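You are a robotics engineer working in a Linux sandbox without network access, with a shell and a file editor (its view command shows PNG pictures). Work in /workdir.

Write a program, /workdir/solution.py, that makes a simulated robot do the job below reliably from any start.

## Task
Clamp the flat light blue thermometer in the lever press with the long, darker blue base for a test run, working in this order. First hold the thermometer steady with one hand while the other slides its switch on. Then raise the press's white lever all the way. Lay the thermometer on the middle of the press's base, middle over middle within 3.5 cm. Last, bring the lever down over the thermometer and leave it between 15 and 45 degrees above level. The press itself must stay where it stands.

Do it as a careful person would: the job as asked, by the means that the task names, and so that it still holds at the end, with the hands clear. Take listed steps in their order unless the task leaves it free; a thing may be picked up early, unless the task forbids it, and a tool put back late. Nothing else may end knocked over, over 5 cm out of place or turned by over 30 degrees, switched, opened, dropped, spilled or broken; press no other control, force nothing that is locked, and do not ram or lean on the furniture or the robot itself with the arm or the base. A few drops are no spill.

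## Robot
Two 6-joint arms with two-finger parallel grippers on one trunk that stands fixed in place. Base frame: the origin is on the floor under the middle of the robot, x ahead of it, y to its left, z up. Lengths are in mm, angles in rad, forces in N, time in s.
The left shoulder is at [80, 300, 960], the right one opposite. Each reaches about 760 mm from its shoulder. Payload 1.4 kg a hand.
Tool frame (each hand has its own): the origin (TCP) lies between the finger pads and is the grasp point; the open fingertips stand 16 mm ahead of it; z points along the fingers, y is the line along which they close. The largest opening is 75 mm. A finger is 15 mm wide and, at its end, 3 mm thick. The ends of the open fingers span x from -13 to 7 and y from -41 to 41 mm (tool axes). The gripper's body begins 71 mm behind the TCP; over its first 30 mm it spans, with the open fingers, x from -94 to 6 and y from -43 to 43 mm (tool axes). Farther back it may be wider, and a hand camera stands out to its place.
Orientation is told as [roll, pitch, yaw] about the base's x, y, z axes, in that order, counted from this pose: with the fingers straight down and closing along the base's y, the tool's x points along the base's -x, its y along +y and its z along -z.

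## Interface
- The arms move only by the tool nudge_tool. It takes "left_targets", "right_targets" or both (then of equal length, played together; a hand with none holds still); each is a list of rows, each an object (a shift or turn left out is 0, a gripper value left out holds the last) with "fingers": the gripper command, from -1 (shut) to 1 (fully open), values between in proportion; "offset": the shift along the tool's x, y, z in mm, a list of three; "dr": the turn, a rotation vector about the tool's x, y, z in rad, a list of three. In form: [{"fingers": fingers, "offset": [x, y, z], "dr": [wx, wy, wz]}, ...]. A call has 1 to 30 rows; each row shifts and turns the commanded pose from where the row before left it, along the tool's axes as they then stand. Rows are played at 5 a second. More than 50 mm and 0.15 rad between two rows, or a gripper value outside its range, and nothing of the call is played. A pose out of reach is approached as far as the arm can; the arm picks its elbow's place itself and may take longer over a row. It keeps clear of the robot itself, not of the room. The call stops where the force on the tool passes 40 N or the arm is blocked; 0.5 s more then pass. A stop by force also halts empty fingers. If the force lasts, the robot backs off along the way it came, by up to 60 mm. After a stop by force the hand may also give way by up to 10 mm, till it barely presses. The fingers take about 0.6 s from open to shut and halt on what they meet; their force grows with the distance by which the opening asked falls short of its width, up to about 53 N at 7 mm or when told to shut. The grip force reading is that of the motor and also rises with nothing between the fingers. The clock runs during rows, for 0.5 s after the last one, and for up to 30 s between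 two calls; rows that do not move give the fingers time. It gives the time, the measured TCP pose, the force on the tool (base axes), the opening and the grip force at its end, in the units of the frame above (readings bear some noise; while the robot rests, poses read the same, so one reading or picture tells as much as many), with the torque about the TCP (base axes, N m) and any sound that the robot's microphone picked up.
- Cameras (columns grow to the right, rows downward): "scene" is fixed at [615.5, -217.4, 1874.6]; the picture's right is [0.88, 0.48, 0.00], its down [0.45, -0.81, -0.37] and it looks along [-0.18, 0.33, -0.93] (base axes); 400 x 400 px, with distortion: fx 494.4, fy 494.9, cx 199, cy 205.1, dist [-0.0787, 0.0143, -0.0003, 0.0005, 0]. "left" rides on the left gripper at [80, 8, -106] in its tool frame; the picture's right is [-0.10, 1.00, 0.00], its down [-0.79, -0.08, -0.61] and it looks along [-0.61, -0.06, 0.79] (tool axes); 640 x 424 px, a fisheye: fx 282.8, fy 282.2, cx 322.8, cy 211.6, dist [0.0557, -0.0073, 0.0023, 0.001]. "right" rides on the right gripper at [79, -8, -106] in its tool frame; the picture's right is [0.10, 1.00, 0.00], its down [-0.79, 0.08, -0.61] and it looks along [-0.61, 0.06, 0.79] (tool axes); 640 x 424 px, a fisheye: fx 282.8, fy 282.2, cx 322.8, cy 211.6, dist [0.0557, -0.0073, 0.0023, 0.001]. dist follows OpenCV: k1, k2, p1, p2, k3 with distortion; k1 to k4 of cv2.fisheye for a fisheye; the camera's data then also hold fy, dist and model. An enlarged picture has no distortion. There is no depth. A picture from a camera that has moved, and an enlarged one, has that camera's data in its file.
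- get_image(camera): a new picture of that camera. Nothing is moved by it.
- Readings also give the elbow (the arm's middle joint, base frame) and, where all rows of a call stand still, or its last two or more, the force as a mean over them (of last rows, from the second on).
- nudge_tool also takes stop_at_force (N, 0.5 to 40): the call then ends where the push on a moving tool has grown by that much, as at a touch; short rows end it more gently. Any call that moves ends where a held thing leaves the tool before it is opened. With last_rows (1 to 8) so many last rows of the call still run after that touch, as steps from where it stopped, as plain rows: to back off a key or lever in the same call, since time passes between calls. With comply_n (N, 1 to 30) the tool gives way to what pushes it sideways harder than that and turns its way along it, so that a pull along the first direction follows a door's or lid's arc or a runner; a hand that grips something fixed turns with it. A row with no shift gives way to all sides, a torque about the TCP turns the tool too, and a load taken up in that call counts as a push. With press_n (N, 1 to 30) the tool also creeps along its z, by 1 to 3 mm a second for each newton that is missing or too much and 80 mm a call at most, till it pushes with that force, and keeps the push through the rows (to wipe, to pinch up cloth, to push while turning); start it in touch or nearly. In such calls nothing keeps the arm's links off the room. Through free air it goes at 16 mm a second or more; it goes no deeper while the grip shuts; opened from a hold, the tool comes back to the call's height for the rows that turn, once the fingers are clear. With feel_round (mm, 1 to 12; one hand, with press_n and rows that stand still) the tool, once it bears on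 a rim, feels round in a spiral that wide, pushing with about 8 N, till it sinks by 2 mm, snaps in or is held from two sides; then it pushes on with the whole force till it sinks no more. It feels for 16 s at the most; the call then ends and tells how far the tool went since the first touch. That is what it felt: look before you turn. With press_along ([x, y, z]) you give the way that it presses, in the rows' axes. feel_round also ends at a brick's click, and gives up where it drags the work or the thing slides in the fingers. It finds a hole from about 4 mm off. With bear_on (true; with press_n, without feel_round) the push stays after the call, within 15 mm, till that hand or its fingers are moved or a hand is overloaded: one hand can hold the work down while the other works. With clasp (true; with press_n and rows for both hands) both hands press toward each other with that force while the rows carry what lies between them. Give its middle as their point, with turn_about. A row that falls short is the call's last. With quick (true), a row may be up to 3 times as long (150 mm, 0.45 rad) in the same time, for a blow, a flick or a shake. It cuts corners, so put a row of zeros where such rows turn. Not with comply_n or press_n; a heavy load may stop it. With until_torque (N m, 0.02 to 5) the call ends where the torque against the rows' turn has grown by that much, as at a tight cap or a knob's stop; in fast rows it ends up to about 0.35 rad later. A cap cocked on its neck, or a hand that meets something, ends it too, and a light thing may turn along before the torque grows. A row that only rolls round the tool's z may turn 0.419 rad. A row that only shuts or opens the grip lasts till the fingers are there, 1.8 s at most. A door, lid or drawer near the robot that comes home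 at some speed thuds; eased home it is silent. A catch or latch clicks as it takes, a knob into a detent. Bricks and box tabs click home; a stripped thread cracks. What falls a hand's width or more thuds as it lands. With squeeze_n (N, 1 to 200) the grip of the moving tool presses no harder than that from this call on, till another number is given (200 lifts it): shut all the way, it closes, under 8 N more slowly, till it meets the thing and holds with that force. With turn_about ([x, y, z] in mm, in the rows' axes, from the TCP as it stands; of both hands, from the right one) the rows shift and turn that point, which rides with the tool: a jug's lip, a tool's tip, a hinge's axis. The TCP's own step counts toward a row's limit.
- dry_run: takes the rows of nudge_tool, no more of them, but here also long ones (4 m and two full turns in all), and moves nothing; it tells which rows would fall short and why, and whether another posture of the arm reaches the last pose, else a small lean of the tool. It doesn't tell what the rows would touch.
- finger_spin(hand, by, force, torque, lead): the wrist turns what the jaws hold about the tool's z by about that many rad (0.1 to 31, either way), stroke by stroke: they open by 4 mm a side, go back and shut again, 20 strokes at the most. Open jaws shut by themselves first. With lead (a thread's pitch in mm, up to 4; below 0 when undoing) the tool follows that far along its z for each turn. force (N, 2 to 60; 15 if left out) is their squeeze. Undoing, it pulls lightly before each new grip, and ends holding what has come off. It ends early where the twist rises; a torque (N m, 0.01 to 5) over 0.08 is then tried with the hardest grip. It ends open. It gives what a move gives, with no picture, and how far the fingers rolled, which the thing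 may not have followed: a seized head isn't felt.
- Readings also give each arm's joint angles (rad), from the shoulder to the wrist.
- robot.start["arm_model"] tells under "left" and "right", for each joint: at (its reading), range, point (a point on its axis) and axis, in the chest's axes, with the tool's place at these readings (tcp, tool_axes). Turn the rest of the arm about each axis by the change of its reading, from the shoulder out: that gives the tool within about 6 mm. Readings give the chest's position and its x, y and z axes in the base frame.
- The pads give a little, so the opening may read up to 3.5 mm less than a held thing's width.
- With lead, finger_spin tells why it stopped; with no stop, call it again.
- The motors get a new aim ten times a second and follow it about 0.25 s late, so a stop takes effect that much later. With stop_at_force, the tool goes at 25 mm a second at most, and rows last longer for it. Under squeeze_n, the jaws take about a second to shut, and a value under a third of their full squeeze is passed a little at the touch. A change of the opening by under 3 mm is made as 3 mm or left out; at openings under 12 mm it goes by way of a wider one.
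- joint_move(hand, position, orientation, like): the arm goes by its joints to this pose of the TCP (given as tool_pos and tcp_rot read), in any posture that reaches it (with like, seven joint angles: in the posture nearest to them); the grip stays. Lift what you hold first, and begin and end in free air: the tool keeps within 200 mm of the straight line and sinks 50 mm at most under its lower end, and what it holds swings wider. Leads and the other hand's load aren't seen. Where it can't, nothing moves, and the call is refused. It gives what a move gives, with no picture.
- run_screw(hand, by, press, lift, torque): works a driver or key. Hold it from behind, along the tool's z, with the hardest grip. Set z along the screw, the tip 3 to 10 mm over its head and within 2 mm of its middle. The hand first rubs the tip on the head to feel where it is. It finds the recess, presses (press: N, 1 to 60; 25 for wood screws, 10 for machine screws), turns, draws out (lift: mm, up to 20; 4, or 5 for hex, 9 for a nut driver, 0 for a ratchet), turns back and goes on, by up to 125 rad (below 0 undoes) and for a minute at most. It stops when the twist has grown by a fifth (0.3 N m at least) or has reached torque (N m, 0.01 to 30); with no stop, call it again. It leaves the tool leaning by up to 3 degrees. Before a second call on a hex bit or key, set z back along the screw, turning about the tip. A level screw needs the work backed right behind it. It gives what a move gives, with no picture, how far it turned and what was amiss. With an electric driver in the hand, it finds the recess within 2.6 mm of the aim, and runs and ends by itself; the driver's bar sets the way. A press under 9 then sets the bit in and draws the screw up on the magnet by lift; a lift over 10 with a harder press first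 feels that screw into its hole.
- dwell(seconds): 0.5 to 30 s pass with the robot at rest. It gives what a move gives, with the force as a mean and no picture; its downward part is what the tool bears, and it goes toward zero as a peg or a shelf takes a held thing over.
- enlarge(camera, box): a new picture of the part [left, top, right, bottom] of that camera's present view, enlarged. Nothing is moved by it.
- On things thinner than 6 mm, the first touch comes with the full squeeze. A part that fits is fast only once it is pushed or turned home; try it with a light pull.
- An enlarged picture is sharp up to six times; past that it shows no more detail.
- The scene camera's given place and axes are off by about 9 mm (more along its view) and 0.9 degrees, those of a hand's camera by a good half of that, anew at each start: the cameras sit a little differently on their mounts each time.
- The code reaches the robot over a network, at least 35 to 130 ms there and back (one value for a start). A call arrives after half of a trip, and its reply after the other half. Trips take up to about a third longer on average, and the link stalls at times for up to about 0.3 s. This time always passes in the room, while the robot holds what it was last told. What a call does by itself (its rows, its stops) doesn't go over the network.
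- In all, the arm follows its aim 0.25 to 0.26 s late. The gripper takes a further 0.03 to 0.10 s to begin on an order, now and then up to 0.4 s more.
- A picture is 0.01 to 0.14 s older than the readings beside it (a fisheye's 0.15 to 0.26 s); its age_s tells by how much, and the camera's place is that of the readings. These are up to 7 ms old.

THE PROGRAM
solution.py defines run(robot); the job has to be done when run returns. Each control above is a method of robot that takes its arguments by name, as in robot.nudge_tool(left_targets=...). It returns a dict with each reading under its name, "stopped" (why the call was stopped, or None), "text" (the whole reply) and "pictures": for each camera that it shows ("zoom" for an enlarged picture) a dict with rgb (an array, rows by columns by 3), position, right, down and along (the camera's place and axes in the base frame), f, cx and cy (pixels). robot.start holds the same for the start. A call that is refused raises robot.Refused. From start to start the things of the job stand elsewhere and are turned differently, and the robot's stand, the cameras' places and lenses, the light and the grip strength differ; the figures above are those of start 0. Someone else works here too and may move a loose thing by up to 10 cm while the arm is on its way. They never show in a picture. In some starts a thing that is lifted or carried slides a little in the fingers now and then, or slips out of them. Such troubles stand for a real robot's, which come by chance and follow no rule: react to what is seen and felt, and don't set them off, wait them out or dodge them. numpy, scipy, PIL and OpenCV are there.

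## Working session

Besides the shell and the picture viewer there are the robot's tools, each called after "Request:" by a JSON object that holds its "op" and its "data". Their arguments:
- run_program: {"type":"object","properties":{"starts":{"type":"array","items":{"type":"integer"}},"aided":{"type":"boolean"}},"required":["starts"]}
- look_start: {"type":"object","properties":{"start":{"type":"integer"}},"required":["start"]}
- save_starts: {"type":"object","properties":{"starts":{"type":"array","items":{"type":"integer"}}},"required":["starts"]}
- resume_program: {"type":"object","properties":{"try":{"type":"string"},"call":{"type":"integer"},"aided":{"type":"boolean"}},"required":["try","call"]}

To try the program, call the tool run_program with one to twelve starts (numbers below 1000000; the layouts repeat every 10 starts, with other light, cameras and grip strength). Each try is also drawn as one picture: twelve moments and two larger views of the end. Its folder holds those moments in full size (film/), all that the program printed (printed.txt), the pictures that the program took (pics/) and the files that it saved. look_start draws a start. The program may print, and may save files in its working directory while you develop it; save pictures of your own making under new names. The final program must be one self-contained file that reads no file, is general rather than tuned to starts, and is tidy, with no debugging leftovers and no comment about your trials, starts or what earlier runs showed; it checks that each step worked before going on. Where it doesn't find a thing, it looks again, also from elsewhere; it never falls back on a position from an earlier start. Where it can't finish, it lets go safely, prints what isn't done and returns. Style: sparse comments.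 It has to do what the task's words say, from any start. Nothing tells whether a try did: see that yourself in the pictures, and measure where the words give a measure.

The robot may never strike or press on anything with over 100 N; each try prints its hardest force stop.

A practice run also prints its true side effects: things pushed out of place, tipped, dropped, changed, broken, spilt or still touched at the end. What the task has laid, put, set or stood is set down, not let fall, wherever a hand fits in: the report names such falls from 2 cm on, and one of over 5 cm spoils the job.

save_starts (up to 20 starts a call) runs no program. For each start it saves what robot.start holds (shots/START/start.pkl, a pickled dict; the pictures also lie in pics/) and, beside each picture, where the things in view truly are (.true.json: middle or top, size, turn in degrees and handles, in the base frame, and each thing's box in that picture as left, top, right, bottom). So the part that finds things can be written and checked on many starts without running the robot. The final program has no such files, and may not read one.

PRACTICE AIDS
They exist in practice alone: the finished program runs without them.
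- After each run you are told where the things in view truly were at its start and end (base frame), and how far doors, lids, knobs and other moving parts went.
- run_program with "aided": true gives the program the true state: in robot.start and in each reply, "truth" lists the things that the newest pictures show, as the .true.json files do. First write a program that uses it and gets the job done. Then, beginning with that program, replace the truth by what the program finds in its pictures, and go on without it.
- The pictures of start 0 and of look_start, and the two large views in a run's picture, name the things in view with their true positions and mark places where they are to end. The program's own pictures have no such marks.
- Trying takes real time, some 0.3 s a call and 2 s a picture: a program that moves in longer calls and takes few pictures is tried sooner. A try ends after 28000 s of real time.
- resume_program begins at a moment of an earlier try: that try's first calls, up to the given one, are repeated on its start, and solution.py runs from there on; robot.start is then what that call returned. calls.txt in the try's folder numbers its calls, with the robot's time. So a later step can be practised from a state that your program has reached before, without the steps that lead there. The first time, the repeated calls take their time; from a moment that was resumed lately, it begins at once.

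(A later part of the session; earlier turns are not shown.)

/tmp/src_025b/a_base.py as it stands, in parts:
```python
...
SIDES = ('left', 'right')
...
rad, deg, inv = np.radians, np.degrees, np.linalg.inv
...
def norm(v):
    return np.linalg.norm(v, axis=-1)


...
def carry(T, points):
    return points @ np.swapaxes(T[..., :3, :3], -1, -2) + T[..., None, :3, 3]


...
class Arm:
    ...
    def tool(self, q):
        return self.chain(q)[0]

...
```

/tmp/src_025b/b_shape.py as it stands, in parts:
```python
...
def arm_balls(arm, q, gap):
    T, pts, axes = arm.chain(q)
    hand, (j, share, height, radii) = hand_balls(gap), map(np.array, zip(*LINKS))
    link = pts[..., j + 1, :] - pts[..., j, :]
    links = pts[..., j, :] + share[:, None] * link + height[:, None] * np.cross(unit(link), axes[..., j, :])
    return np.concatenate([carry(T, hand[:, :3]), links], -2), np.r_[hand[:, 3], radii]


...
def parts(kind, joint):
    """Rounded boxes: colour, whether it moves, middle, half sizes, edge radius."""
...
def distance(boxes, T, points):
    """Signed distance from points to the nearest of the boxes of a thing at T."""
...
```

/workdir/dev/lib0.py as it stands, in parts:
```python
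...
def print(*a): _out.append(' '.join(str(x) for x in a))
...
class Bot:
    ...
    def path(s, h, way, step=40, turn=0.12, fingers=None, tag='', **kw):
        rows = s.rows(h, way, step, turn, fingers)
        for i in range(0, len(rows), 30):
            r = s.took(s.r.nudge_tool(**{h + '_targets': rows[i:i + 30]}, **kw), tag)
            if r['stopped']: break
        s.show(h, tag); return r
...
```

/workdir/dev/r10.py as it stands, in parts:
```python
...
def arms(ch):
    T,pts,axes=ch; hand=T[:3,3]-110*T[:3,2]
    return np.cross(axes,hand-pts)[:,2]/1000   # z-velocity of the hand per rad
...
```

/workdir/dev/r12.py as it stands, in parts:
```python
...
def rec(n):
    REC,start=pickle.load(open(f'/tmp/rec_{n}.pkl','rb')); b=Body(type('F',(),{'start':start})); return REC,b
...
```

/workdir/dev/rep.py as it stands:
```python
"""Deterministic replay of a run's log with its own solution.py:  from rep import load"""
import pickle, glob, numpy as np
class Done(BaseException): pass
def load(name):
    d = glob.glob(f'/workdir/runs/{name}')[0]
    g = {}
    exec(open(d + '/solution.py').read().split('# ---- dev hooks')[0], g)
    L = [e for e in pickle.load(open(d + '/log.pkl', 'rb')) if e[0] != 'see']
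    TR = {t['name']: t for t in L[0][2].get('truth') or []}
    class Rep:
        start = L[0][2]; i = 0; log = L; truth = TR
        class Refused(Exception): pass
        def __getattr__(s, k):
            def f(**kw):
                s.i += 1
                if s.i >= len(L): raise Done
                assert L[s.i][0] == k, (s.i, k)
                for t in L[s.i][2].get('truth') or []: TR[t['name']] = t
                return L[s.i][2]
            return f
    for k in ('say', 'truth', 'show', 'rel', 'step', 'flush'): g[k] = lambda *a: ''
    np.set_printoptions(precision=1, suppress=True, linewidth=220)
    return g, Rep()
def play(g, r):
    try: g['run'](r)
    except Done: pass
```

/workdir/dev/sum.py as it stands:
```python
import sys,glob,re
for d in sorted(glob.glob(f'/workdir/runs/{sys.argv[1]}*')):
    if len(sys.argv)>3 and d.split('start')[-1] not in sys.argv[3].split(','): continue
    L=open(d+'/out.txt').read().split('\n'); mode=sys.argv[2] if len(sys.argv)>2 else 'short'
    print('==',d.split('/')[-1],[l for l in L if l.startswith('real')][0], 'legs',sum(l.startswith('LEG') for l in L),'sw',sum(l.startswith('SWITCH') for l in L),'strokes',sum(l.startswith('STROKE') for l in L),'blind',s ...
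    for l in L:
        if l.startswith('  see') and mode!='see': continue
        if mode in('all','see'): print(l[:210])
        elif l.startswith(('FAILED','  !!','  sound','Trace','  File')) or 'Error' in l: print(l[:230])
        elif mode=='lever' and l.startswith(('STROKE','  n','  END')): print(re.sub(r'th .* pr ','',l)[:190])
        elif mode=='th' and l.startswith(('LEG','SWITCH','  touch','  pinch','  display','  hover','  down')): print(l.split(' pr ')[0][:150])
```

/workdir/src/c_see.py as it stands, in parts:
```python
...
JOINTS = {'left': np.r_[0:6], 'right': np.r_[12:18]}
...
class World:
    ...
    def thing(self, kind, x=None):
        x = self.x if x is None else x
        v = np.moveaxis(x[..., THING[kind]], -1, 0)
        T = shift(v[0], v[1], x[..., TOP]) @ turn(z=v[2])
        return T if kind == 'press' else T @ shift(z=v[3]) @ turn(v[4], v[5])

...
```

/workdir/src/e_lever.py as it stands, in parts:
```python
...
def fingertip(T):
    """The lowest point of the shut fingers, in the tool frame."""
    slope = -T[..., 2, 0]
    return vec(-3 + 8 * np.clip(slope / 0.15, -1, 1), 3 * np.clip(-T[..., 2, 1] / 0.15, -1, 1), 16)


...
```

```bash
cd /workdir && python dev/sum.py 026 lever 200,210 | cut -c1-200
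```

```text
== 026_start200 real 1125.11 cpu 107.25 legs 0 sw 0 strokes 9 blind 65 Not done the arms were stopped at the lever
STROKE 0.06 [40r p20 a6.2 s4 W20- sl25] [80l p17 a3.1 s14 W26+ sl0] gz [ 0.9 -0.5 -0.1] hz [-0.2  0.8 -0.6]
  n22 0:1 -0:5 1:11 3:12 5:14 8:16 14:16 24:16 49:15 most 24 astray [-16.9  -7.6] drift [ -6.   -2.2 -13.9] rot [ -1.6 -19.2  -1.6] ft [22. 22.] tilt 11 dL -13
FAILED the press or the grip gave way |T th 591 -47 891 y-90 t0 sw0.0 pr 586 145 910 y-32 t0 L35.6
STROKE 35.67 [71l p13 a2.6 s29 W32- sl0] [80l p17 a3.2 s94 W26+ sl0] gz [-0.5  0.9 -0. ] hz [ 0.5 -0.5 -0.7]
  n14 36:10 35:12 38:14 40:14 46:14 52:15 56:15 63:15 70:14 most 14 astray [ 7.3 -8.3] drift [6.8 4.7 0.6] rot [-0.8 -1.8  0.8] ft [29. 35.] tilt 0 dL -2
  END 70.07 |T 605 144 910 y-34 t0 L68.2
STROKE 70.07 [80l p14 a2.7 s85 W24+ sl25] gz [-0.3  0.9  0.2] hz [ 0.4 -0.4 -0.8]
FAILED the holding hand did not see the press |T th 591 -47 891 y-90 t0 sw0.0 pr 605 144 910 y-34 t0 L68.2
STROKE 67.4 [80l p15 a3.1 s78 W26+ sl0] gz [-0.5  0.8  0.2] hz [ 0.4 -0.4 -0.8]
  n10 68:9 68:9 68:11 68:13 68:15 71:17 75:16 78:14 81:17 most 17 astray [  2.3 -13.8] drift [-4.2 10.2 -2.4] rot [-2.6 -2.   0.6] ft [28. 31.] tilt 0 dL -1
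FAILED the press or the grip gave way |T th 591 -47 891 y-90 t0 sw0.0 pr 610 142 910 y-38 t0 L79.8
STROKE 79.31 [60l p12 a1.5 s32 W22- sl10] [32r p15 a2.6 s28 W16- sl33] gz [-0.3  0.8  0.5] hz [ 0.8 -0.2 -0.6]
  !! 198 ['right hand out of reach, approached as far as the arm can: row 2 (row 2: the arm would meet the other arm; short by 5.0 mm and 0.017 rad)']
  n2 79:9 79:11 most 16 astray [-1.5  1.9] drift [-6.3 -3.  -0.7] rot [-1.4 -1.3  1.1] ft [15. 23.] tilt 0 dL -1
  !! 199 ['left hand out of reach, approached as far as the arm can: row 1 (row 1: the arm would meet the other arm; short by 16.0 mm and 0.035 rad)']
FAILED the arms were stopped at the lever |T th 591 -47 891 y-90 t0 sw0.0 pr 590 154 910 y-44 t0 L77.5
  !! 205 ['left hand out of reach, approached as far as the arm can: row 12 (row 12: joint 4 at its end (1 is at the shoulder); short by 11.0 mm and 0.017 rad)']
STROKE 78.07 [41l p15 a1.8 s20 W32- sl10] [32r p28 a2.1 s25 W16- sl33] gz [0.  0.9 0.5] hz [ 0.7 -0.4 -0.6]
FAILED the holding hand did not see the press |T th 591 -47 891 y-90 t0 sw0.0 pr 522 193 910 y-45 t0 L76.7
STROKE 78.05 [41l p15 a2.1 s20 W32- sl10] [32r p28 a2.1 s27 W16- sl33] gz [0.  0.9 0.5] hz [ 0.7 -0.4 -0.6]
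  !! 258 ['right hand out of reach, approached as far as the arm can: row 11 (row 11: the arm would meet the other arm; short by 3.0 mm and 0.0 rad)']
  !! 261 ['right hand out of reach, approached as far as the arm can: row 2 (row 2: the arm would meet the other arm; short by 3.0 mm and 0.0 rad)']
  !! 262 ['right hand out of reach, approached as far as the arm can: row 1 (row 1: the arm would meet the other arm; short by 28.0 mm and 0.0 rad)']
  !! 263 ['right hand out of reach, approached as far as the arm can: row 1 (row 1: the arm would meet the other arm; short by 30.0 mm and 0.0 rad)']
FAILED the right hand was held up on its way |T th 591 -47 891 y-90 t0 sw0.0 pr 510 225 910 y-48 t0 L75.9
STROKE 76.62 [59l p15 a4.0 s29 W28+ sl10] [32r p22 a5.4 s26 W14- sl33] gz [-0.3  0.8 -0.5] hz [ 0.5 -0.3 -0.8]
  !! 306 ['stopped in row 3 (left hand): the arm was blocked (arm near the other arm); the commanded pose is now the measured one']
  n4 77:9 78:11 77:13 78:15 most 18 astray [-3.2  1.7] drift [1.6 0.6 1.2] rot [ 1.5 -2.2  0.3] ft [16. 31.] tilt 0 dL -2
FAILED the arms were stopped at the lever |T th 591 -47 891 y-90 t0 sw0.0 pr 489 207 910 y-15 t0 L75.4
STROKE 73.49 [42r p24 a3.2 s26 W16+ sl33] [32r p29 a3.0 s40 W20- sl33] gz [ 0.7 -0.6  0.4] hz [ 0.2  0.6 -0.8]
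  n14 74:9 73:10 73:12 72:14 67:16 59:15 56:14 50:14 43:16 most 26 astray [-6.9  9.8] drift [ 2.1  1.8 -1.2] rot [-1.9 -2.5  0.6] ft [21. 18.] tilt 0 dL 2
  END 43.57 |T 486 214 910 y-9 t0 L44.4
== 026_start210 real 1296.27 cpu 101.14 legs 0 sw 0 strokes 6 blind 91 Not done the press was not found
STROKE 0.04 [40r p20 a6.1 s0 W20- sl25] [80l p17 a3.1 s14 W26+ sl0] gz [ 0.9 -0.5 -0.1] hz [-0.2  0.8 -0.6]
  n18 -0:1 -0:5 -1:9 1:13 5:13 12:12 19:12 27:12 37:12 most 24 astray [ 3.  -6.8] drift [-10.6  -5.3   5.4] rot [-2.8  3.6 -1.2] ft [26. 22.] tilt 12 dL 1
FAILED the press or the grip gave way |T th 591 -47 891 y-90 t0 sw0.0 pr 586 143 910 y-30 t0 L37.1
STROKE 37.38 [71l p15 a2.6 s22 W26+ sl0] [80l p17 a2.5 s92 W26+ sl25] gz [-0.5  0.9 -0. ] hz [ 0.4 -0.4 -0.8]
  n14 38:7 38:9 38:13 39:15 45:15 54:12 57:11 63:12 71:12 most 16 astray [-8.1 -4.8] drift [-1.3  1.9 -2. ] rot [-0.3  1.5  1.5] ft [26. 29.] tilt 0 dL -2
  END 70.57 |T 589 144 910 y-29 t0 L68.8
STROKE 70.57 [80l p18 a3.6 s34 W24+ sl25] gz [0.  0.7 0.7] hz [ 0.4 -0.4 -0.8]
  n12 71:7 71:6 71:8 71:12 72:14 75:14 80:13 81:12 81:14 most 18 astray [ -5.5 -10.8] drift [3.3 9.6 1.4] rot [-0.8  1.  -2.1] ft [26. 29.] tilt 0 dL -3
FAILED the press or the grip gave way |T th 591 -47 891 y-90 t0 sw0.0 pr 599 145 910 y-28 t0 L79.9
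STROKE 79.75 [61r p15 a1.9 s15 W16+ sl33] [32l p14 a1.9 s27 W22- sl10] gz [ 0.3 -0.3  0.9] hz [ 0.2  0.6 -0.8]
FAILED the right hand did not get to the press |T th 591 -47 891 y-90 t0 sw0.0 pr 599 146 910 y-28 t0 L79.9
STROKE 79.71 [70l p17 a3.1 s12 W22+ sl10] [51r p15 a3.2 s19 W16+ sl33] [32r p20 a3.1 s15 W16+ sl33] gz [-0.5  0.8  0.2] hz [ 0.6 -0.2 -0.8]
  !! 200 ['stopped in row 1 (left hand): the arm was blocked (arm near the other arm); the commanded pose is now the measured one']
  n2 79:8 79:10 most 18 astray [-0.7 -1.2] drift [-1.2 -1.9  1.2] rot [-0.7  0.1  0.3] ft [22. 24.] tilt 0 dL 1
FAILED the arms were stopped at the lever |T th 591 -47 891 y-90 t0 sw0.0 pr 604 153 910 y-41 t0 L79.2
STROKE 78.95 [41l p12 a2.1 s11 W22- sl10] [32r p20 a2.2 s50 W16- sl33] gz [0.  0.9 0.5] hz [ 0.8 -0.2 -0.5]
  !! 240 ['right hand out of reach, approached as far as the arm can: row 2 (row 2: the arm would meet the other arm; short by 6.0 mm and 0.035 rad)']
  n6 79:8 79:10 79:12 77:13 76:13 73:13 most 16 astray [-1.   3.4] drift [-5.6 -2.3 -1. ] rot [-1.1 -1.1  0.6] ft [16. 24.] tilt 0 dL -1
  !! 241 ['left hand out of reach, approached as far as the arm can: row 1 (row 1: the arm would meet the other arm; short by 16.0 mm and 0.035 rad)']
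FAILED the arms were stopped at the lever |T th 591 -47 891 y-90 t0 sw0.0 pr 586 165 910 y-46 t0 L69.1
  !! 247 ['left hand out of reach, approached as far as the arm can: row 14 (row 14: joint 4 at its end (1 is at the shoulder); short by 31.0 mm and 0.07 rad)']
  sound 265 heard: thud, thud
FAILED the press was not found |T th 591 -47 891 y-90 t0 sw0.0 pr 415 509 30 y-79 t0 L15.7
FAILED the press was not found |T th 591 -47 891 y-90 t0 sw0.0 pr 415 509 30 y-79 t0 L15.7
FAILED the press was not found |T th 591 -47 891 y-90 t0 sw0.0 pr 415 509 30 y-79 t0 L15.7
```

```bash
cd /workdir && cat dev/r11.py dev/r12.py dev/r13.py dev/ov.py
```

```text
"""calls in which the press truly moved:  r11.py RUN"""
import sys,pickle,glob,traceback
sys.path.insert(0,'/workdir/dev')
from rep import *
n=sys.argv[1]; g,r=load(n); Job=g['Job']; snd=Job.send; REC=[]
def tr(): 
    t=r.truth.get('pill crusher'); return np.r_[t['centre'][:2],t['yaw'],t['tilt'],r.truth['pill crusher lever']['now']]
def send(s,ways,*a,**k):
    t0=tr(); q0={sd:s.q(sd) for sd in g['SIDES']}; i0=r.i; ok=snd(s,ways,*a,**k); t1=tr()
    REC.append(dict(i=r.i,i0=i0,stack=[f.name for f in traceback.extract_stack()[:-1] if f.filename=='<string>'][2:],ways={sd:np.array(w) for sd,w in ways.items()},q0=q0,q1={sd:s.q(sd) for sd in g['SIDES']},led={sd:s.led(sd) for sd in g['SIDES']},gap={sd:s.gap(sd) for sd in g['SIDES']},t0=t0,t1=t1,x=s.world.x.copy(),ok=ok,ft={sd:s.state[sd+'_ft_force'] for sd in g['SIDES']}))
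    return ok
Job.send=send
src=open(glob.glob('/workdir/runs/'+n)[0]+'/solution.py').read()
play(g,r); pickle.dump((REC,r.start),open(f'/tmp/rec_{n}.pkl','wb'))
import sys,pickle,glob
exec(''.join(open(f).read() for f in sorted(glob.glob('/workdir/src/[a-f]_*.py'))))
np.set_printoptions(precision=0,suppress=True,linewidth=220)
def rec(n):
    REC,start=pickle.load(open(f'/tmp/rec_{n}.pkl','rb')); b=Body(type('F',(),{'start':start})); return REC,b
def nearest(b,e,side,q):
    b.world.x=e['x']; c,r=arm_balls(b.arms[side],q,e['gap'][side]); boxes,T=b.scene()['press']
    d=np.array([distance([bx],T,c)-r for bx in boxes]); j,i=np.unravel_index(d.argmin(),d.shape)
    return f"{d.min():.0f}(ball{i},box{j})"
if __name__=='__main__':
  for n in sys.argv[1:]:
    REC,b=rec(n); print('==',n)
    for e in REC:
        d=e['t1']-e['t0']
        if (norm(d[:2])>4 or abs(d[2])>3 or abs(d[4])>4 and 'lead_lever' not in e['stack']):
            print(e['i'],'>'.join(e['stack']),[s[0] for s in e['ways']],'d',d,' '.join(s[0]+':'+nearest(b,e,s,e['q0'][s])+'>'+nearest(b,e,s,e['q1'][s]) for s in e['ways']))
import sys; sys.path.insert(0,'/workdir/dev')
from r12 import *
REC,b=rec(sys.argv[1]); lo,hi=map(int,sys.argv[2].split(','))
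for e in REC:
    if lo<=e['i']<=hi:
        B={s:arm_balls(b.arms[s],e['q1'][s],e['gap'][s]) for s in SIDES}
        D=norm(B['left'][0][:,None]-B['right'][0])-B['left'][1][:,None]-B['right'][1]; i,j=np.unravel_index(D.argmin(),D.shape)
        print(e['i'],e['stack'][-2:],f'gap {D.min():.0f} L{i} R{j}',' '.join(f"{s[0]} q{deg(e['q1'][s])} ft{np.array(e['ft'][s])}" for s in SIDES))
"""overlay of the ball model on a run's pictures: ov.py RUN call,call.. (pictures taken at these program calls)"""
import sys; sys.path.insert(0,'/workdir/dev')
from r12 import *
n=sys.argv[1]; REC,b=rec(n); L=[e for e in pickle.load(open(f'/workdir/runs/{n}/log.pkl','rb')) if e[0]!='see']
ims=[]
for i in map(int,sys.argv[2].split(',')):
    e=[e for e in REC if e['i']<=i][-1]; b.world.x=e['x']; (name,pic),=[(k,p) for k,p in L[i][2]['pictures'].items()][:1]
    v=View(pic,name,b.arms[name],e['q1'][name]-b.world.x[JOINTS[name]]) if name in SIDES else View(pic)
    k=800/pic['rgb'].shape[1]; im=cv2.resize((255*(np.asarray(pic['rgb'])[...,::-1]/255.)**.6).astype('u1'),None,fx=k,fy=k,interpolation=cv2.INTER_CUBIC)
    for s in SIDES:
        if s==name: continue
        c,r=arm_balls(b.arms[s],e['q1'][s],e['gap'][s]); c=carry(inv(b.world.camera(v)),c)
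        for j,(cc,rr) in enumerate(zip(c,r)):
            if j<38 or cc[2]<10: continue
            u=unit(np.cross(cc,[0,1,0.01])); w=unit(np.cross(cc,u)); a=np.linspace(0,6.3,30)[:,None]
            cv2.polylines(im,[(k*v.pixels(cc+rr*(np.cos(a)*u+np.sin(a)*w))).astype('i4')],True,(0,255,255) if j>51 else (0,255,0),1)
    ims.append(im[:560])
H=max(i.shape[0] for i in ims); ims=[np.pad(i,((0,H-i.shape[0]),(0,0),(0,0))) for i in ims]
if len(ims)%2: ims.append(0*ims[0])
cv2.imwrite('/tmp/a.png',np.vstack([np.hstack(ims[i:i+2]) for i in range(0,len(ims),2)]))
```

```bash
cd /workdir && python dev/sum.py 026 lever 201,211,221 | cut -c1-185 | grep -v "press was not found" | sed 's/th 540 -86 891 y-90 t0 sw0.0 //; s/out of reach, approached as far as the arm can//' | head -70
```

```text
== 026_start201 real 848.4 cpu 62.61 legs 0 sw 0 strokes 6 blind 13 
STROKE 0.13 [40r p15 a5.8 s0 W14- sl25] [80l p10 a2.3 s51 W30- sl0] gz [ 0.7  0.4 -0.6] hz [-0.2  0.8 -0.6]
  n18 0:1 -0:5 -0:9 -1:13 0:17 10:15 21:11 30:7 39:8 most 22 astray [-1.6 -2.5] drift [-1.9  1.2  0.9] rot [-0.9  2.9 -0.6] ft [22. 15.] tilt 1 dL 1
  END 38.74 |T 576 193 910 y-63 t0 L39.3
STROKE 38.74 [80l p9 a1.7 s26 W32- sl0] gz [-0.5  0.9 -0. ] hz [ 0.7  0.  -0.7]
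  n23 39:3 39:5 40:11 44:12 55:11 62:10 73:10 80:10 88:14 most 12 astray [8.6 3.1] drift [2.2 4.3 0.4] rot [ 2.1 -7.2 -1.2] ft [28. 34.] tilt 0 dL -8
  END 80.0 |T 610 100 910 y-57 t0 L79.9
STROKE 80.0 [70l p17 a1.6 s11 W20+ sl10] [51r p15 a1.8 s15 W16- sl33] [32r p16 a1.6 s13 W16- sl33] gz [-0.3  0.8 -0.5] hz [ 0.6  0.2 -0.8]
  !! 143 ['right hand : row 2 (row 2: the arm would meet the other arm; short by 3.0 mm and 0.017 rad)']
  n2 80:9 79:11 most 18 astray [ 0.1 -1.5] drift [1.2 1.  1.7] rot [ 0.9 -1.2 -0.2] ft [12. 21.] tilt 0 dL -0
  !! 144 ['left hand : row 1 (row 1: the arm would meet the other arm; short by 15.0 mm and 0.035 rad)']
  !! 146 ['right hand : row 1 (row 1: the arm would meet the other arm; short by 13.0 mm and 0.035 rad)']
FAILED the arms were stopped at the lever |T pr 593 79 910 y-64 t0 L75.3
STROKE 74.01 [57l p21 a1.4 s15 W28+ sl10] [32r p24 a2.6 s14 W20- sl33] gz [-0.5  0.2 -0.8] hz [ 0.6 -0.2 -0.8]
  !! 176 ['right hand : row 1 (row 1: the arm would meet the other arm; short by 4.0 mm and 0.017 rad)']
  n5 73:9 72:9 71:10 69:10 67:11 most 26 astray [ 0.8 -1.5] drift [ 1.4 -1.1  0.7] rot [-0.9 -1.2  0.2] ft [14. 29.] tilt 0 dL 0
FAILED the arms were stopped at the lever |T pr 483 131 910 y-82 t0 L66.6
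STROKE 66.49 [49r p20 a2.2 s22 W18- sl33] [32r p22 a3.1 s25 W22- sl10] gz [ 0.5  0.8 -0.4] hz [-0.2  0.8 -0.6]
  !! 215 ['left hand : row 1 (row 1: the arm would meet the other arm; short by 5.0 mm and 0.017 rad)']
  n9 67:6 66:8 66:10 66:12 65:14 64:14 62:14 59:14 55:14 most 23 astray [-1.5  1.9] drift [ 1.   0.7 -1.6] rot [ 1.6 -0.9 -0.5] ft [17. 18.] tilt 0 dL -1
  !! 216 ['right hand : row 1 (row 1: the arm would meet the other arm; short by 17.0 mm and 0.052 rad)']
  !! 218 ['left hand : row 1 (row 1: the arm would meet the other arm; short by 15.0 mm and 0.052 rad)']
  !! 219 ['left hand : row 25 (row 25: joint 4 at its end (1 is at the shoulder); short by 5.0 mm and 0.052 rad)']
FAILED the arms were stopped at the lever |T pr 501 145 910 y-43 t0 L53.5
  !! 223 ['right hand : row 11 (row 11: joint 4 at its end (1 is at the shoulder); short by 9.0 mm and 0.035 rad)']
STROKE 57.32 [32l p21 a2.8 s26 W32- sl33] gz [ 0.3  0.9 -0.2] hz [-0.  -0.7 -0.7]
  n11 56:9 56:11 56:13 56:15 52:16 48:16 44:15 40:15 32:14 most 20 astray [1.7 2.1] drift [ 1.   2.3 -0.6] rot [ 0.8 -2.6  1. ] ft [17. 33.] tilt 0 dL -3
  END 29.66 |T 528 29 910 y-6 t0 L29.6
STROKE 0.11 [40r p15 a5.4 s13 W14- sl25] [80l p9 a1.7 s32 W26+ sl0] gz [ 0.7  0.4 -0.6] hz [-0.4  0.7 -0.6]
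  n17 0:1 0:5 0:9 1:13 6:13 14:12 23:10 32:8 41:6 most 22 astray [-2.  -2.2] drift [-1.2  0.6  0.2] rot [ 1.1  2.1 -0.7] ft [20. 15.] tilt 0 dL 1
  END 40.51 |T 573 194 910 y-64 t0 L40.7
STROKE 40.51 [80l p9 a1.8 s24 W32- sl0] gz [-0.5  0.9 -0. ] hz [ 0.7  0.  -0.7]
  n20 40:1 40:5 41:9 49:9 56:9 63:9 74:8 79:8 80:10 most 12 astray [4.6 2.2] drift [-1.1 -0.3  0.2] rot [-0.5  1.2 -0.7] ft [25. 34.] tilt 0 dL 1
  END 79.99 |T 573 194 910 y-64 t0 L79.9
STROKE 79.99 [61l p13 a1.4 s45 W28- sl10] [32r p18 a2.7 s35 W12- sl33] gz [-0.5  0.8 -0.4] hz [ 0.8  0.  -0.6]
  !! 133 ['right hand : row 2 (row 2: the arm would meet the other arm; short by 4.0 mm and 0.017 rad)']
  n8 80:3 79:5 79:7 78:9 75:9 72:9 69:8 65:8 most 14 astray [-2.  -0.9] drift [1.1 1.9 0.1] rot [ 1.6 -1.   0.9] ft [15. 28.] tilt 0 dL 0
  !! 134 ['left hand : row 1 (row 1: the arm would meet the other arm; short by 17.0 mm and 0.052 rad)']
FAILED the arms were stopped at the lever |T pr 564 198 910 y-63 t0 L58.0
  sound 140 heard: thud
  sound 141 heard: thud
== 026_start221 real 1161.7 cpu 82.43 legs 0 sw 0 strokes 6 blind 46 Not done no free way for the left hand
STROKE 0.09 [40r p15 a5.6 s6 W14- sl25] [80l p9 a1.8 s32 W26+ sl0] gz [ 0.7  0.4 -0.6] hz [-0.2  0.8 -0.6]
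  n20 -0:1 -0:5 -1:9 -0:15 4:17 14:14 26:10 31:12 40:13 most 22 astray [-1.7 -2.4] drift [-2.8  0.7  2.3] rot [ 1.   3.  -0.8] ft [27. 15.] tilt 1 dL 1
  END 39.43 |T 575 192 910 y-64 t0 L39.2
STROKE 39.43 [80l p9 a1.8 s24 W32- sl0] gz [-0.5  0.9 -0. ] hz [ 0.7  0.  -0.7]
  n4 40:8 39:10 40:12 40:12 most 12 astray [7.3 2.2] drift [-0.2 -0.1  0. ] rot [-0.2  0.6 -0.9] ft [21. 33.] tilt 0 dL -1
FAILED the lever did not give |T pr 575 192 910 y-64 t0 L39.6
STROKE 39.74 [80l p9 a1.8 s48 W32- sl0] gz [-0.5  0.9 -0. ] hz [ 0.7  0.  -0.7]
  n9 40:8 40:10 41:12 42:12 43:12 43:12 43:12 44:12 44:12 most 12 astray [7.6 2.3] drift [-1.6  0.8  0.6] rot [ 0.2 -0.2 -1. ] ft [19. 33.] tilt 0 dL -1
FAILED the lever did not give |T pr 575 191 910 y-64 t0 L43.0
STROKE 43.38 [80l p11 a2.7 s46 W32- sl0] gz [-0.3  1.  -0. ] hz [ 0.8 -0.2 -0.6]
  !! 160 ['stopped in row 16 (left hand): the arm was blocked; the commanded pose is now the measured one']
FAILED the arms were stopped at the lever |T pr 576 190 910 y-64 t0 L42.4
STROKE 42.74 [80l p8 a2.9 s21 W28+ sl0] gz [-0.3  0.9 -0.2] hz [ 0.5 -0.1 -0.8]
  n17 42:8 44:12 51:12 59:10 67:9 74:8 80:9 81:8 81:11 most 12 astray [6.3 6.3] drift [-2.  -5.3  0.5] rot [ 1.7 -1.1  1.3] ft [25. 30.] tilt 0 dL -2
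  END 80.0 |T 572 181 910 y-55 t0 L80.0
STROKE 80.0 [61l p15 a1.6 s29 W28- sl10] [32r p18 a2.0 s22 W14- sl33] gz [0.  1.  0.3] hz [ 0.8 -0.2 -0.6]
  !! 242 ['right hand : row 3 (row 3: the arm would meet the other arm; short by 4.0 mm and 0.017 rad)']
  n8 79:4 79:4 79:6 79:8 78:10 76:10 73:10 70:10 most 16 astray [-3.2 -1.5] drift [-1.1  1.7  0.1] rot [-0.4  0.3  0.2] ft [20. 28.] tilt 0 dL 0
  !! 243 ['left hand : row 1 (row 1: the arm would meet the other arm; short by 17.0 mm and 0.052 rad)']
FAILED the arms were stopped at the lever |T pr 570 184 910 y-56 t0 L67.4
  sound 249 heard: thud
  !! 334 ["left hand : row 22 (row 22: the arm would meet the robot's body; short by 4.0 mm and 0.07 rad)"]
  !! 335 ["left hand : row 1 (row 1: the arm would meet the robot's body; short by 5.0 mm and 0.07 rad)"]
FAILED the left hand was held up on its way |T pr 265 187 53 y-127 t117 L1.9
FAILED no free way for the left hand |T pr 265 187 53 y-127 t117 L1.9
FAILED no free way for the left hand |T pr 265 187 53 y-127 t117 L1.9
FAILED no free way for the left hand |T pr 265 187 53 y-127 t117 L1.9
```

```bash
cd /workdir && export OMP_NUM_THREADS=1; (python dev/r11.py 026_start200 >/dev/null 2>&1; python dev/r11.py 026_start201 >/dev/null 2>&1 ) & (python dev/r11.py 026_start210 >/dev/null 2>&1; python dev/r11.py 026_start211 >/dev/null 2>&1); wait; python dev/r12.py 026_start200 026_start210 | cut -c1-170
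```

```text
== 026_start200
54 <lambda>>stroke>lead_lever ['r', 'l'] d [ 5.  4. -3.  1.  4.] r:9(ball21,box0)>7(ball21,box0) l:-4(ball7,box3)>-7(ball3,box3)
56 <lambda>>stroke>lead_lever ['r', 'l'] d [ 21. -15.  -1.   0.   2.] r:6(ball21,box0)>-8(ball21,box0) l:-4(ball20,box3)>33(ball3,box3)
57 <lambda>>stroke>lead_lever ['r', 'l'] d [-21.  16.   3.  -1.   0.] r:-8(ball21,box0)>-9(ball21,box0) l:-6(ball2,box3)>5(ball24,box3)
59 <lambda>>stroke>let_go>fingers ['l'] d [ 5.  9. -4. -9.  0.] l:-10(ball23,box3)>-10(ball23,box3)
76 locate>inspect>travel>follow ['l'] d [ 8.  2. -2.  0.  0.] l:48(ball8,box3)>51(ball19,box3)
110 <lambda>>stroke>lead_lever ['l', 'r'] d [ 4. -2.  0.  0.  4.] l:-0(ball0,box0)>-0(ball0,box0) r:-10(ball3,box3)>2(ball6,box3)
197 <lambda>>stroke>lead_lever ['l', 'r'] d [-1.  5. -2.  0. -0.] l:7(ball3,box6)>6(ball3,box6) r:-3(ball3,box3)>-3(ball24,box3)
201 <lambda>>stroke>let_go>line>follow ['r'] d [-5.  0. -2.  0. -0.] r:-10(ball22,box3)>36(ball51,box0)
204 <lambda>>stroke>let_go>line>follow ['l'] d [-11.   5.   0.   0.   0.] l:-6(ball3,box6)>-5(ball2,box6)
205 locate>park>travel>follow ['l'] d [-112.   64.   -1.    0.   -1.] l:-5(ball2,box6)>204(ball52,box3)
217 locate>inspect>travel>follow ['l'] d [ 44. -25.   0.   0.   0.] l:258(ball21,box0)>104(ball20,box3)
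259 <lambda>>stroke>lead_lever ['l', 'r'] d [-5.  9. -2.  0. -0.] l:-4(ball3,box7)>-3(ball1,box7) r:0(ball3,box3)>-9(ball22,box3)
264 <lambda>>stroke>let_go ['l'] d [-7. 23.  0.  0. -0.] l:-3(ball1,box7)>-5(ball0,box6)
306 <lambda>>stroke>lead_lever ['l', 'r'] d [-19. -17.  31.   0.  -0.] l:-2(ball3,box6)>-3(ball1,box0) r:-7(ball6,box3)>-7(ball25,box3)
352 <lambda>>stroke>lead_lever ['r', 'l'] d [-1.  4.  2.  0. -0.] r:6(ball1,box0)>6(ball1,box0) l:-2(ball25,box3)>-0(ball1,box3)
== 026_start210
53 <lambda>>stroke>lead_lever ['r', 'l'] d [ 7.  6. -1.  2.  3.] r:5(ball21,box0)>2(ball21,box0) l:-3(ball21,box3)>-10(ball3,box3)
55 <lambda>>stroke>let_go>fingers ['l'] d [  4.   5.   0. -12.   0.] l:12(ball4,box3)>13(ball4,box3)
200 <lambda>>stroke>lead_lever ['l', 'r'] d [  8.   8. -11.   0.  -0.] l:1(ball0,box8)>-2(ball19,box8) r:-4(ball25,box3)>-4(ball25,box3)
246 <lambda>>stroke>let_go>line>follow ['l'] d [-10.   5.   0.   0.   0.] l:-9(ball0,box0)>-8(ball0,box0)
247 locate>park>travel>follow ['l'] d [-118.   41.   -4.    0.   -0.] l:-8(ball0,box0)>183(ball52,box3)
263 locate>inspect>travel>follow ['l'] d [-57.  -8.  -5.   0.  -0.] l:82(ball19,box3)>71(ball2,box3)
265 locate>inspect>park>travel>follow ['l'] d [  1. 312. -25.   0. -53.] l:71(ball2,box3)>248(ball21,box0)
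```

```bash
cd /workdir && export OMP_NUM_THREADS=1; python dev/r12.py 026_start201 026_start211 | cut -c1-170 | head -30; cat > dev/r17.py <<'E'
import sys,pickle,numpy as np
np.set_printoptions(precision=0,suppress=True,linewidth=200)
L=pickle.load(open(f'/workdir/runs/{sys.argv[1]}/log.pkl','rb')); lo,hi=map(int,sys.argv[2].split(',')); n=-1; last=None
for e in L:
    if e[0]!='see':
        n+=1; last=e; continue
    if e[1][0]=='step' and lo<=n<=hi:
        s=np.array(e[1][1]); T={t['name']:t for t in last[2].get('truth') or []}; p=T.get('pill crusher',{})
        print(n,'eff',s[0],'a',round(s[2]),'astray',s[3:5],'drift',s[5:8],'rot',s[8:11],'ftL',np.array(last[2]['left_ft_force']),'ftR',np.array(last[2]['right_ft_force']),'|',p.get('centre'),p.get('yaw'),p.get('tilt'),round(s[-1]))
E
python dev/r17.py 026_start210 44,54;  python dev/r17.py 026_start200 47,57
```

```text
== 026_start201
102 <lambda>>stroke>lead_lever ['l', 'r'] d [ 14. -16.  -2.   0.   0.] l:-2(ball0,box0)>-2(ball0,box0) r:-6(ball4,box3)>-1(ball9,box3)
106 <lambda>>stroke>park>travel>follow ['r'] d [ 21. -76.   8.   0.  -0.] r:-3(ball0,box3)>454(ball18,box3)
147 <lambda>>stroke>park>travel>follow ['r'] d [ -7. -15.  -7.   0.  -1.] r:-10(ball26,box3)>379(ball18,box3)
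149 <lambda>>stroke>let_go ['l'] d [ 1. -4.  0.  0.  0.] l:-7(ball2,box0)>-7(ball2,box0)
150 <lambda>>stroke>let_go>line>follow ['l'] d [-12.  -3.  -1.   0.  -0.] l:-7(ball2,box0)>-8(ball2,box0)
151 locate>park>travel>follow ['l'] d [-90.  64. -13.   0.  -1.] l:-8(ball2,box0)>251(ball37,box0)
160 <lambda>>stroke>hold_down>approach>settle ['l'] d [-1. -4.  1.  0.  0.] l:4(ball0,box6)>3(ball0,box8)
177 <lambda>>stroke>lead_lever ['l', 'r'] d [-4.  7.  0.  0. -0.] l:-0(ball19,box8)>-2(ball19,box8) r:-5(ball25,box3)>-9(ball26,box3)
179 <lambda>>stroke>let_go>line>follow ['r'] d [-9. -5. -4.  1.  0.] r:-13(ball31,box3)>-12(ball32,box3)
180 <lambda>>stroke>park>travel>follow ['r'] d [-3. -6. -1. -1.  0.] r:-12(ball32,box3)>354(ball18,box2)
219 <lambda>>stroke>park>travel>follow ['l'] d [25. 29. 32.  0.  0.] l:-7(ball6,box3)>172(ball37,box3)
222 <lambda>>stroke>let_go>line>follow ['r'] d [ -9. -16.   6.   0.   0.] r:-10(ball4,box0)>-5(ball19,box0)
223 locate>park>travel>follow ['r'] d [  23. -119.   35.    0.   -0.] r:-5(ball19,box0)>68(ball52,box3)
== 026_start211
137 <lambda>>stroke>park>travel>follow ['r'] d [ 0.  0.  0.  0. -6.] r:-9(ball19,box3)>424(ball18,box2)
139 <lambda>>stroke>let_go>line>follow ['l'] d [-8.  3. -1.  0.  0.] l:-11(ball3,box0)>-10(ball1,box0)
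140 locate>park>travel>follow ['l'] d [-282. -201.  239.  146.    9.] l:-10(ball1,box0)>132(ball52,box3)
44 eff 13.075750065919761 a 5 astray [-1. -2.] drift [-0.  0.  1.] rot [-3.  3. -0.] ftL [ -1.  -0. -18.] ftR [-0. -0. 21.] | [572.0, 123.0, 911.0] -22.0 1 1
45 eff 13.034933979694594 a 9 astray [-2. -5.] drift [0. 2. 5.] rot [-3.  2. -1.] ftL [  1.  -1. -15.] ftR [ 1.  2. 21.] | [571.0, 122.0, 915.0] -23.0 7 1
46 eff 12.241065031574482 a 12 astray [-2. -6.] drift [0. 2. 5.] rot [-2.  2. -1.] ftL [  2.  -1. -16.] ftR [ 2.  1. 21.] | [571.0, 123.0, 915.0] -24.0 8 0
47 eff 12.010136949628913 a 16 astray [-2. -7.] drift [0. 2. 5.] rot [-2.  2. -1.] ftL [  0.  -1. -16.] ftR [ 1.  1. 21.] | [571.0, 124.0, 916.0] -25.0 9 1
48 eff 12.105411827597846 a 19 astray [-2. -7.] drift [0. 2. 5.] rot [-2.  2. -1.] ftL [ -1.  -1. -16.] ftR [ 1.  1. 20.] | [572.0, 125.0, 916.0] -26.0 10 1
49 eff 12.356433943731393 a 23 astray [-2. -6.] drift [0. 1. 5.] rot [-2.  1. -1.] ftL [ -5.   1. -14.] ftR [ 1.  0. 20.] | [572.0, 127.0, 916.0] -26.0 10 1
50 eff 12.057739056297 a 27 astray [-1. -5.] drift [-0.  1.  4.] rot [-2.  2. -1.] ftL [-10.   0. -16.] ftR [ 0.  1. 20.] | [573.0, 128.0, 916.0] -27.0 10 1
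51 eff 11.847380640945708 a 30 astray [-1. -4.] drift [-2.  0.  4.] rot [-2.  2. -1.] ftL [-10.   0. -16.] ftR [-2. -2. 20.] | [574.0, 129.0, 916.0] -28.0 10 1
52 eff 11.941905248647643 a 33 astray [-0. -2.] drift [-3. -1.  3.] rot [-1.  1. -1.] ftL [-10.   1. -20.] ftR [ 1.  0. 22.] | [575.0, 131.0, 916.0] -29.0 10 1
53 eff 12.018842447080704 a 37 astray [3. 6.] drift [-11.  -5.   0.] rot [ 0. -0.  0.] ftL [-17.   1. -19.] ftR [-1. -2. 22.] | [582.0, 137.0, 918.0] -30.0 12 0
47 eff 15.293355512748779 a 6 astray [-3. -8.] drift [-0.  2.  5.] rot [-2.  2. -1.] ftL [ -1.  -1. -19.] ftR [-0. -1. 20.] | [571.0, 123.0, 917.0] -23.0 10 0
48 eff 15.985752068451992 a 8 astray [-3. -7.] drift [-0.  2.  5.] rot [-2.  2. -2.] ftL [ -0.  -1. -20.] ftR [ 0. -0. 20.] | [572.0, 123.0, 917.0] -24.0 10 0
49 eff 16.010087461256994 a 11 astray [-3. -7.] drift [-0.  2.  5.] rot [-1.  2. -1.] ftL [ -4.   0. -22.] ftR [-0.  1. 20.] | [572.0, 124.0, 917.0] -24.0 11 0
50 eff 15.619712970790825 a 14 astray [-3. -7.] drift [-0.  2.  4.] rot [-1.  2. -1.] ftL [ -9.  -1. -20.] ftR [ 0.  2. 19.] | [573.0, 126.0, 917.0] -25.0 11 1
51 eff 15.427594007561064 a 17 astray [-2. -8.] drift [-0.  2.  4.] rot [-1.  2. -1.] ftL [ -5.  -0. -20.] ftR [-0. -0. 20.] | [573.0, 127.0, 917.0] -25.0 11 1
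52 eff 15.794108855732386 a 21 astray [-3. -5.] drift [-1.  1.  3.] rot [-1.  2. -1.] ftL [ -0.   0. -18.] ftR [-1. -0. 20.] | [573.0, 129.0, 917.0] -26.0 10 1
53 eff 15.894877758505826 a 24 astray [-3. -6.] drift [-1.  1.  3.] rot [-1.  2. -1.] ftL [ -9.  -1. -18.] ftR [-0.  0. 20.] | [574.0, 130.0, 917.0] -26.0 10 1
54 eff 16.088039774564223 a 29 astray [-3.  1.] drift [-5. -1.  1.] rot [-0. -0. -0.] ftL [-13.  -1. -13.] ftR [-2. -1. 20.] | [579.0, 134.0, 917.0] -29.0 11 1
55 eff 14.939121697919433 a 32 astray [-1.  3.] drift [-5. -1. -0.] rot [ 0. -0. -0.] ftL [-12.   2. -18.] ftR [ 2.  0. 20.] | [581.0, 135.0, 917.0] -30.0 11 1
56 eff 14.797826795666387 a 49 astray [-17.   1.] drift [ -6.  -2. -14.] rot [ -1. -19.  -1.] ftL [ 1.  0. -8.] ftR [-4. -2. 21.] | [602.0, 120.0, 963.0] -31.0 11 -13
```

```bash
cd /workdir && cat > dev/r18.py <<'E'
import sys; sys.path.insert(0,'/workdir/dev')
from r12 import *
for n in sys.argv[1:]:
    REC,b=rec(n); L=[e for e in pickle.load(open(f'/workdir/runs/{n}/log.pkl','rb')) if e[0]!='see']; prev=None
    for e in REC:
        k,kw,rep=L[e['i']]; msg=[l for l in rep['text'].split('\n') if 'other arm' in l]
        if msg and 'lead_lever' in e['stack'] and prev['ok']:
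            off={s:e['x'][JOINTS[s]] for s in SIDES}
            cmd={s:(e['ways'][s][-1] if s in e['ways'] else e['led'][s])-off[s] for s in SIDES}; act={s:e['q1'][s]-off[s] for s in SIDES}
            out=[]
            for A,B,name in((cmd,cmd,'cc'),(cmd,act,'ca'),(act,cmd,'ac'),(act,act,'aa')):
                l=arm_balls(b.arms['left'],A['left'],e['gap']['left']); r=arm_balls(b.arms['right'],B['right'],e['gap']['right'])
                D=norm(l[0][:,None]-r[0])-l[1][:,None]-r[1]; i,j=np.unravel_index(D.argmin(),D.shape); out.append(f'{name} {D.min():.0f}(L{i},R{j})')
            print(n,e['i'],'rows',len(kw['left_targets']),'dt',round(rep['t']-L[e['i']-1][2]['t'],1),msg[0].replace('out of reach, approached as far as the arm can','')[:40],*out)
        prev=e
E
python dev/r18.py 026_start200 026_start210 026_start201 026_start211
python - <<'E'
import pickle
for n,i in (('026_start200',205),('026_start201',219),('026_start201',223),('026_start200',258)):
    L=[e for e in pickle.load(open(f'/workdir/runs/{n}/log.pkl','rb')) if e[0]!='see']; k,kw,rep=L[i]
    print([len(v) for kk,v in kw.items() if 'targets' in kk], round(rep['t']-L[i-1][2]['t'],1), [l for l in rep['text'].split('\n') if ':' not in l[:24] or 'row' in l])
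E
```

```text
026_start200 198 rows 2 dt 1.0 right hand : row 2 (row 2: the arm would cc 4(L54,R6) ca 104(L54,R40) ac -18(L48,R1) aa 63(L31,R51)
026_start200 258 rows 13 dt 2.8 right hand : row 11 (row 11: the arm wou cc 14(L58,R46) ca 87(L57,R43) ac 17(L38,R0) aa 69(L56,R46)
026_start200 306 rows 3 dt 1.0 stopped in row 3 (left hand): the arm wa cc 20(L56,R33) ca 48(L55,R0) ac -28(L51,R29) aa 53(L54,R2)
026_start210 200 rows 3 dt 0.8 stopped in row 1 (left hand): the arm wa cc -8(L54,R9) ca 85(L52,R51) ac -21(L48,R3) aa 45(L52,R0)
026_start210 240 rows 3 dt 1.0 right hand : row 2 (row 2: the arm would cc 1(L54,R3) ca 103(L55,R40) ac -2(L49,R3) aa 69(L44,R0)
026_start201 143 rows 3 dt 1.0 right hand : row 2 (row 2: the arm would cc -3(L54,R0) ca 93(L51,R51) ac -23(L51,R49) aa 35(L52,R0)
026_start201 176 rows 2 dt 0.7 right hand : row 1 (row 1: the arm would cc -3(L55,R21) ca 35(L55,R0) ac 3(L49,R19) aa 36(L54,R21)
026_start201 215 rows 3 dt 0.7 left hand : row 1 (row 1: the arm would  cc -3(L44,R54) ca -22(L29,R38) ac 72(L44,R55) aa 38(L48,R55)
026_start211 133 rows 3 dt 1.0 right hand : row 2 (row 2: the arm would cc 5(L54,R0) ca 111(L54,R0) ac -2(L49,R3) aa 59(L53,R0)
[13] 3.2 ['left hand out of reach, approached as far as the arm can: row 12 (row 12: joint 4 at its end (1 is at the shoulder); short by 11.0 mm and 0.017 rad)', "left joints allow a turn about the tool's z of: [2.443, -1.92]"]
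[29] 5.7 ['left hand out of reach, approached as far as the arm can: row 25 (row 25: joint 4 at its end (1 is at the shoulder); short by 5.0 mm and 0.052 rad)', "left joints allow a turn about the tool's z of: [1.571, -2.443]"]
[21] 2.8 ['right hand out of reach, approached as far as the arm can: row 11 (row 11: joint 4 at its end (1 is at the shoulder); short by 9.0 mm and 0.035 rad)', "right joints allow a turn about the tool's z of: [0.175, -1.571]"]
[13, 13] 2.8 ['right hand out of reach, approached as far as the arm can: row 11 (row 11: the arm would meet the other arm; short by 3.0 mm and 0.0 rad)', "left joints allow a turn about the tool's z of: [1.745, -2.269]", "right joints allow a turn about the tool's z of: [1.92, 0.0]"]
```

```bash
cd /workdir && sed -n '/^STROKE/,/^FAILED/p' runs/026_start210/out.txt | head -12 | cut -c1-200; ls runs/026_start210/pics | head -30 | tr '\n' ' '; ls runs/026_start210/film; python - <<'E'
import sys; sys.path.insert(0,'/workdir/dev')
from r12 import *
np.set_printoptions(precision=1)
for n in ('026_start210','026_start200'):
  REC,b=rec(n)
  for e in REC:
    if 21<=e['i']<=46 and 'right' in e['ways'] and (e['i']<30 or e['i'] in(38,44,46)):
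        b.world.x=e['x']; T=b.world.thing('press'); H=inv(T)@b.arms['right'].tool(e['q1']['right']); c,r=arm_balls(b.arms['right'],e['q1']['right'],0); c=carry(inv(T),c)
        d=distance(parts('press',0)[:1],np.eye(4),c)-r; low=c[:,2]-r
        print(e['i'],e['stack'][-1],'tip',carry(H,fingertip(H)[None])[0],'x',H[:3,0].round(2)*10,'z',H[:3,2].round(2)*10,'base',np.argsort(d)[:5],np.sort(d)[:5],'counter',low.argmin(),low.min().round())
E
```

```text
STROKE 0.04 [40r p20 a6.1 s0 W20- sl25] [80l p17 a3.1 s14 W26+ sl0] gz [ 0.9 -0.5 -0.1] hz [-0.2  0.8 -0.6]
  see 18 right press True (0.82, 92) moved [1.1 3.5 2.3] [-0.1 -0.1  0.2] at [589.5 123.6 882. ] -22.0 j-0.1
  see 20 right press True (0.57, 60) moved [-2.4 -0.2  0.6] [ 0.2 -0.1  0.2] at [587.8 122.7 883.4] -22.1 j-0.1
  approach right True
  hold [-54.6  -5.8  13.4 -54.8  -5.5  15.4] [4.7, 0.9, 20.3] |T th 591 -47 891 y-90 t0 sw0.0 pr 572 123 910 y-22 t0 L-0.0
  see 28 left press True (0.76, 71) moved [ 6.8  4.4 -1.2] [ 0.4 -0.2  0.1] at [588.8 121.9 877.7] -22.1 j-0.0
  see 30 left press True (0.55, 68) moved [ 0.3 -2.5 -0.3] [ 0.1  0.1 -0.1] at [588.8 121.  877.9] -21.9 j-0.1
  approach left True
  grip 15.7 |T th 591 -47 891 y-90 t0 sw0.0 pr 572 123 910 y-22 t0 L0.2
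  n18 -0:1 -0:5 -1:9 1:13 5:13 12:12 19:12 27:12 37:12 most 24 astray [ 3.  -6.8] drift [-10.6  -5.3   5.4] rot [-2.8  3.6 -1.2] ft [26. 22.] tilt 12 dL 1
FAILED the press or the grip gave way |T th 591 -47 891 y-90 t0 sw0.0 pr 586 143 910 y-30 t0 L37.1
STROKE 37.38 [71l p15 a2.6 s22 W26+ sl0] [80l p17 a2.5 s92 W26+ sl25] gz [-0.5  0.9 -0. ] hz [ 0.4 -0.4 -0.8]
000_left.json 000_left.png 000_right.json 000_right.png 000_scene.json 000_scene.png 004_scene.json 004_scene.png 005_zoom.json 005_zoom.png 006_scene.json 006_scene.png 007_zoom.json 007_zoom.png 008_scene.json 008_scene.png 010_left.json 010_left.png 014_right.json 014_right.png 017_zoom.json 017_zoom.png 021_right.json 021_right.png 024_right.json 024_right.png 034_left.json 034_left.png 036_left.json 036_left.png 00_0s.png
01_40s.png
02_63s.png
03_101s.png
04_146s.png
05_197s.png
06_247s.png
07_345s.png
08_458s.png
09_597s.png
10_645s.png
11_719s.png
21 follow tip [-55.   -7.7  13.8] x [-9.4  0.   3.5] z [-2.1  7.8 -5.9] base [21 24 20  2 27] [0.3 0.8 1.7 3.2 3.3] counter 44 12.0
22 settle tip [-55.6  -6.5  14.5] x [-9.4  0.1  3.5] z [-2.1  7.8 -5.9] base [21 24 20  2 27] [0.9 1.5 2.4 3.8 4. ] counter 44 13.0
23 settle tip [-55.5  -6.1  16.8] x [-9.4  0.1  3.4] z [-2.1  7.8 -5.9] base [21 24 20  2 27] [3.2 3.8 4.7 6.1 6.4] counter 44 15.0
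24 follow tip [-54.6  -5.8  13.4] x [-9.4  0.1  3.4] z [-2.1  7.8 -5.8] base [21 24 20  2 27] [-0.2  0.4  1.3  2.7  2.9] counter 44 12.0
25 hold_down tip [-54.8  -5.5  15.4] x [-9.4  0.   3.4] z [-2.1  7.9 -5.8] base [21 24 20 27  2] [1.8 2.3 3.2 4.7 4.7] counter 44 13.0
38 lead_lever tip [-54.6  -5.8  15.3] x [-9.4  0.1  3.4] z [-2.1  7.9 -5.8] base [21 24 20 27  2] [1.7 2.2 3.2 4.6 4.6] counter 44 13.0
44 lead_lever tip [-55.   -5.6  16. ] x [-9.4  0.   3.5] z [-2.1  7.9 -5.8] base [21 24 20 27  2] [2.4 2.9 3.9 5.3 5.4] counter 44 13.0
46 lead_lever tip [-54.7  -3.8  20.5] x [-9.4 -0.   3.4] z [-2.1  8.  -5.7] base [21 24 20 27  2] [6.8 7.2 8.3 9.5 9.8] counter 44 17.0
21 follow tip [-55.6 -13.3  16.8] x [-9.4 -0.   3.4] z [-2.1  7.8 -5.8] base [21 24 20  2 27] [3.2 3.7 4.7 6.1 6.3] counter 44 15.0
22 follow tip [-54.  -10.7  16.9] x [-9.4 -0.1  3.3] z [-2.1  7.9 -5.7] base [21 24 20 27  2] [3.2 3.7 4.7 6.1 6.2] counter 44 14.0
23 hold_down tip [-54.6 -11.2  19.6] x [-9.4 -0.1  3.4] z [-2.1  7.9 -5.8] base [21 24 20 27  2] [6.  6.5 7.4 8.9 8.9] counter 44 17.0
38 lead_lever tip [-55.8 -11.5  19.3] x [-9.4 -0.1  3.4] z [-2.2  7.9 -5.8] base [21 24 20 27  2] [5.7 6.2 7.2 8.6 8.7] counter 44 17.0
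44 lead_lever tip [-56.2 -10.4  24.5] x [-9.4 -0.2  3.4] z [-2.2  8.  -5.7] base [21 24 20 27  2] [10.9 11.3 12.3 13.6 13.9] counter 44 21.0
46 lead_lever tip [-55.8  -9.5  24.4] x [-9.4 -0.2  3.4] z [-2.2  8.  -5.6] base [21 24 20 27  2] [10.8 11.2 12.2 13.5 13.8] counter 44 21.0
```

```bash
cd /workdir && python - <<'E'
import cv2,numpy as np
ims=[cv2.imread(f) for f in ('runs/026_start210/pics/034_left.png','runs/026_start210/pics/036_left.png')]
f=cv2.imread('runs/026_start210/film/01_40s.png'); print(f.shape)
f=cv2.resize(f,(1280,int(f.shape[0]*1280/f.shape[1])))
cv2.imwrite('/tmp/a.png',np.vstack([np.hstack(ims),f])[:1100])
E
```

```text
(400, 640, 3)
```

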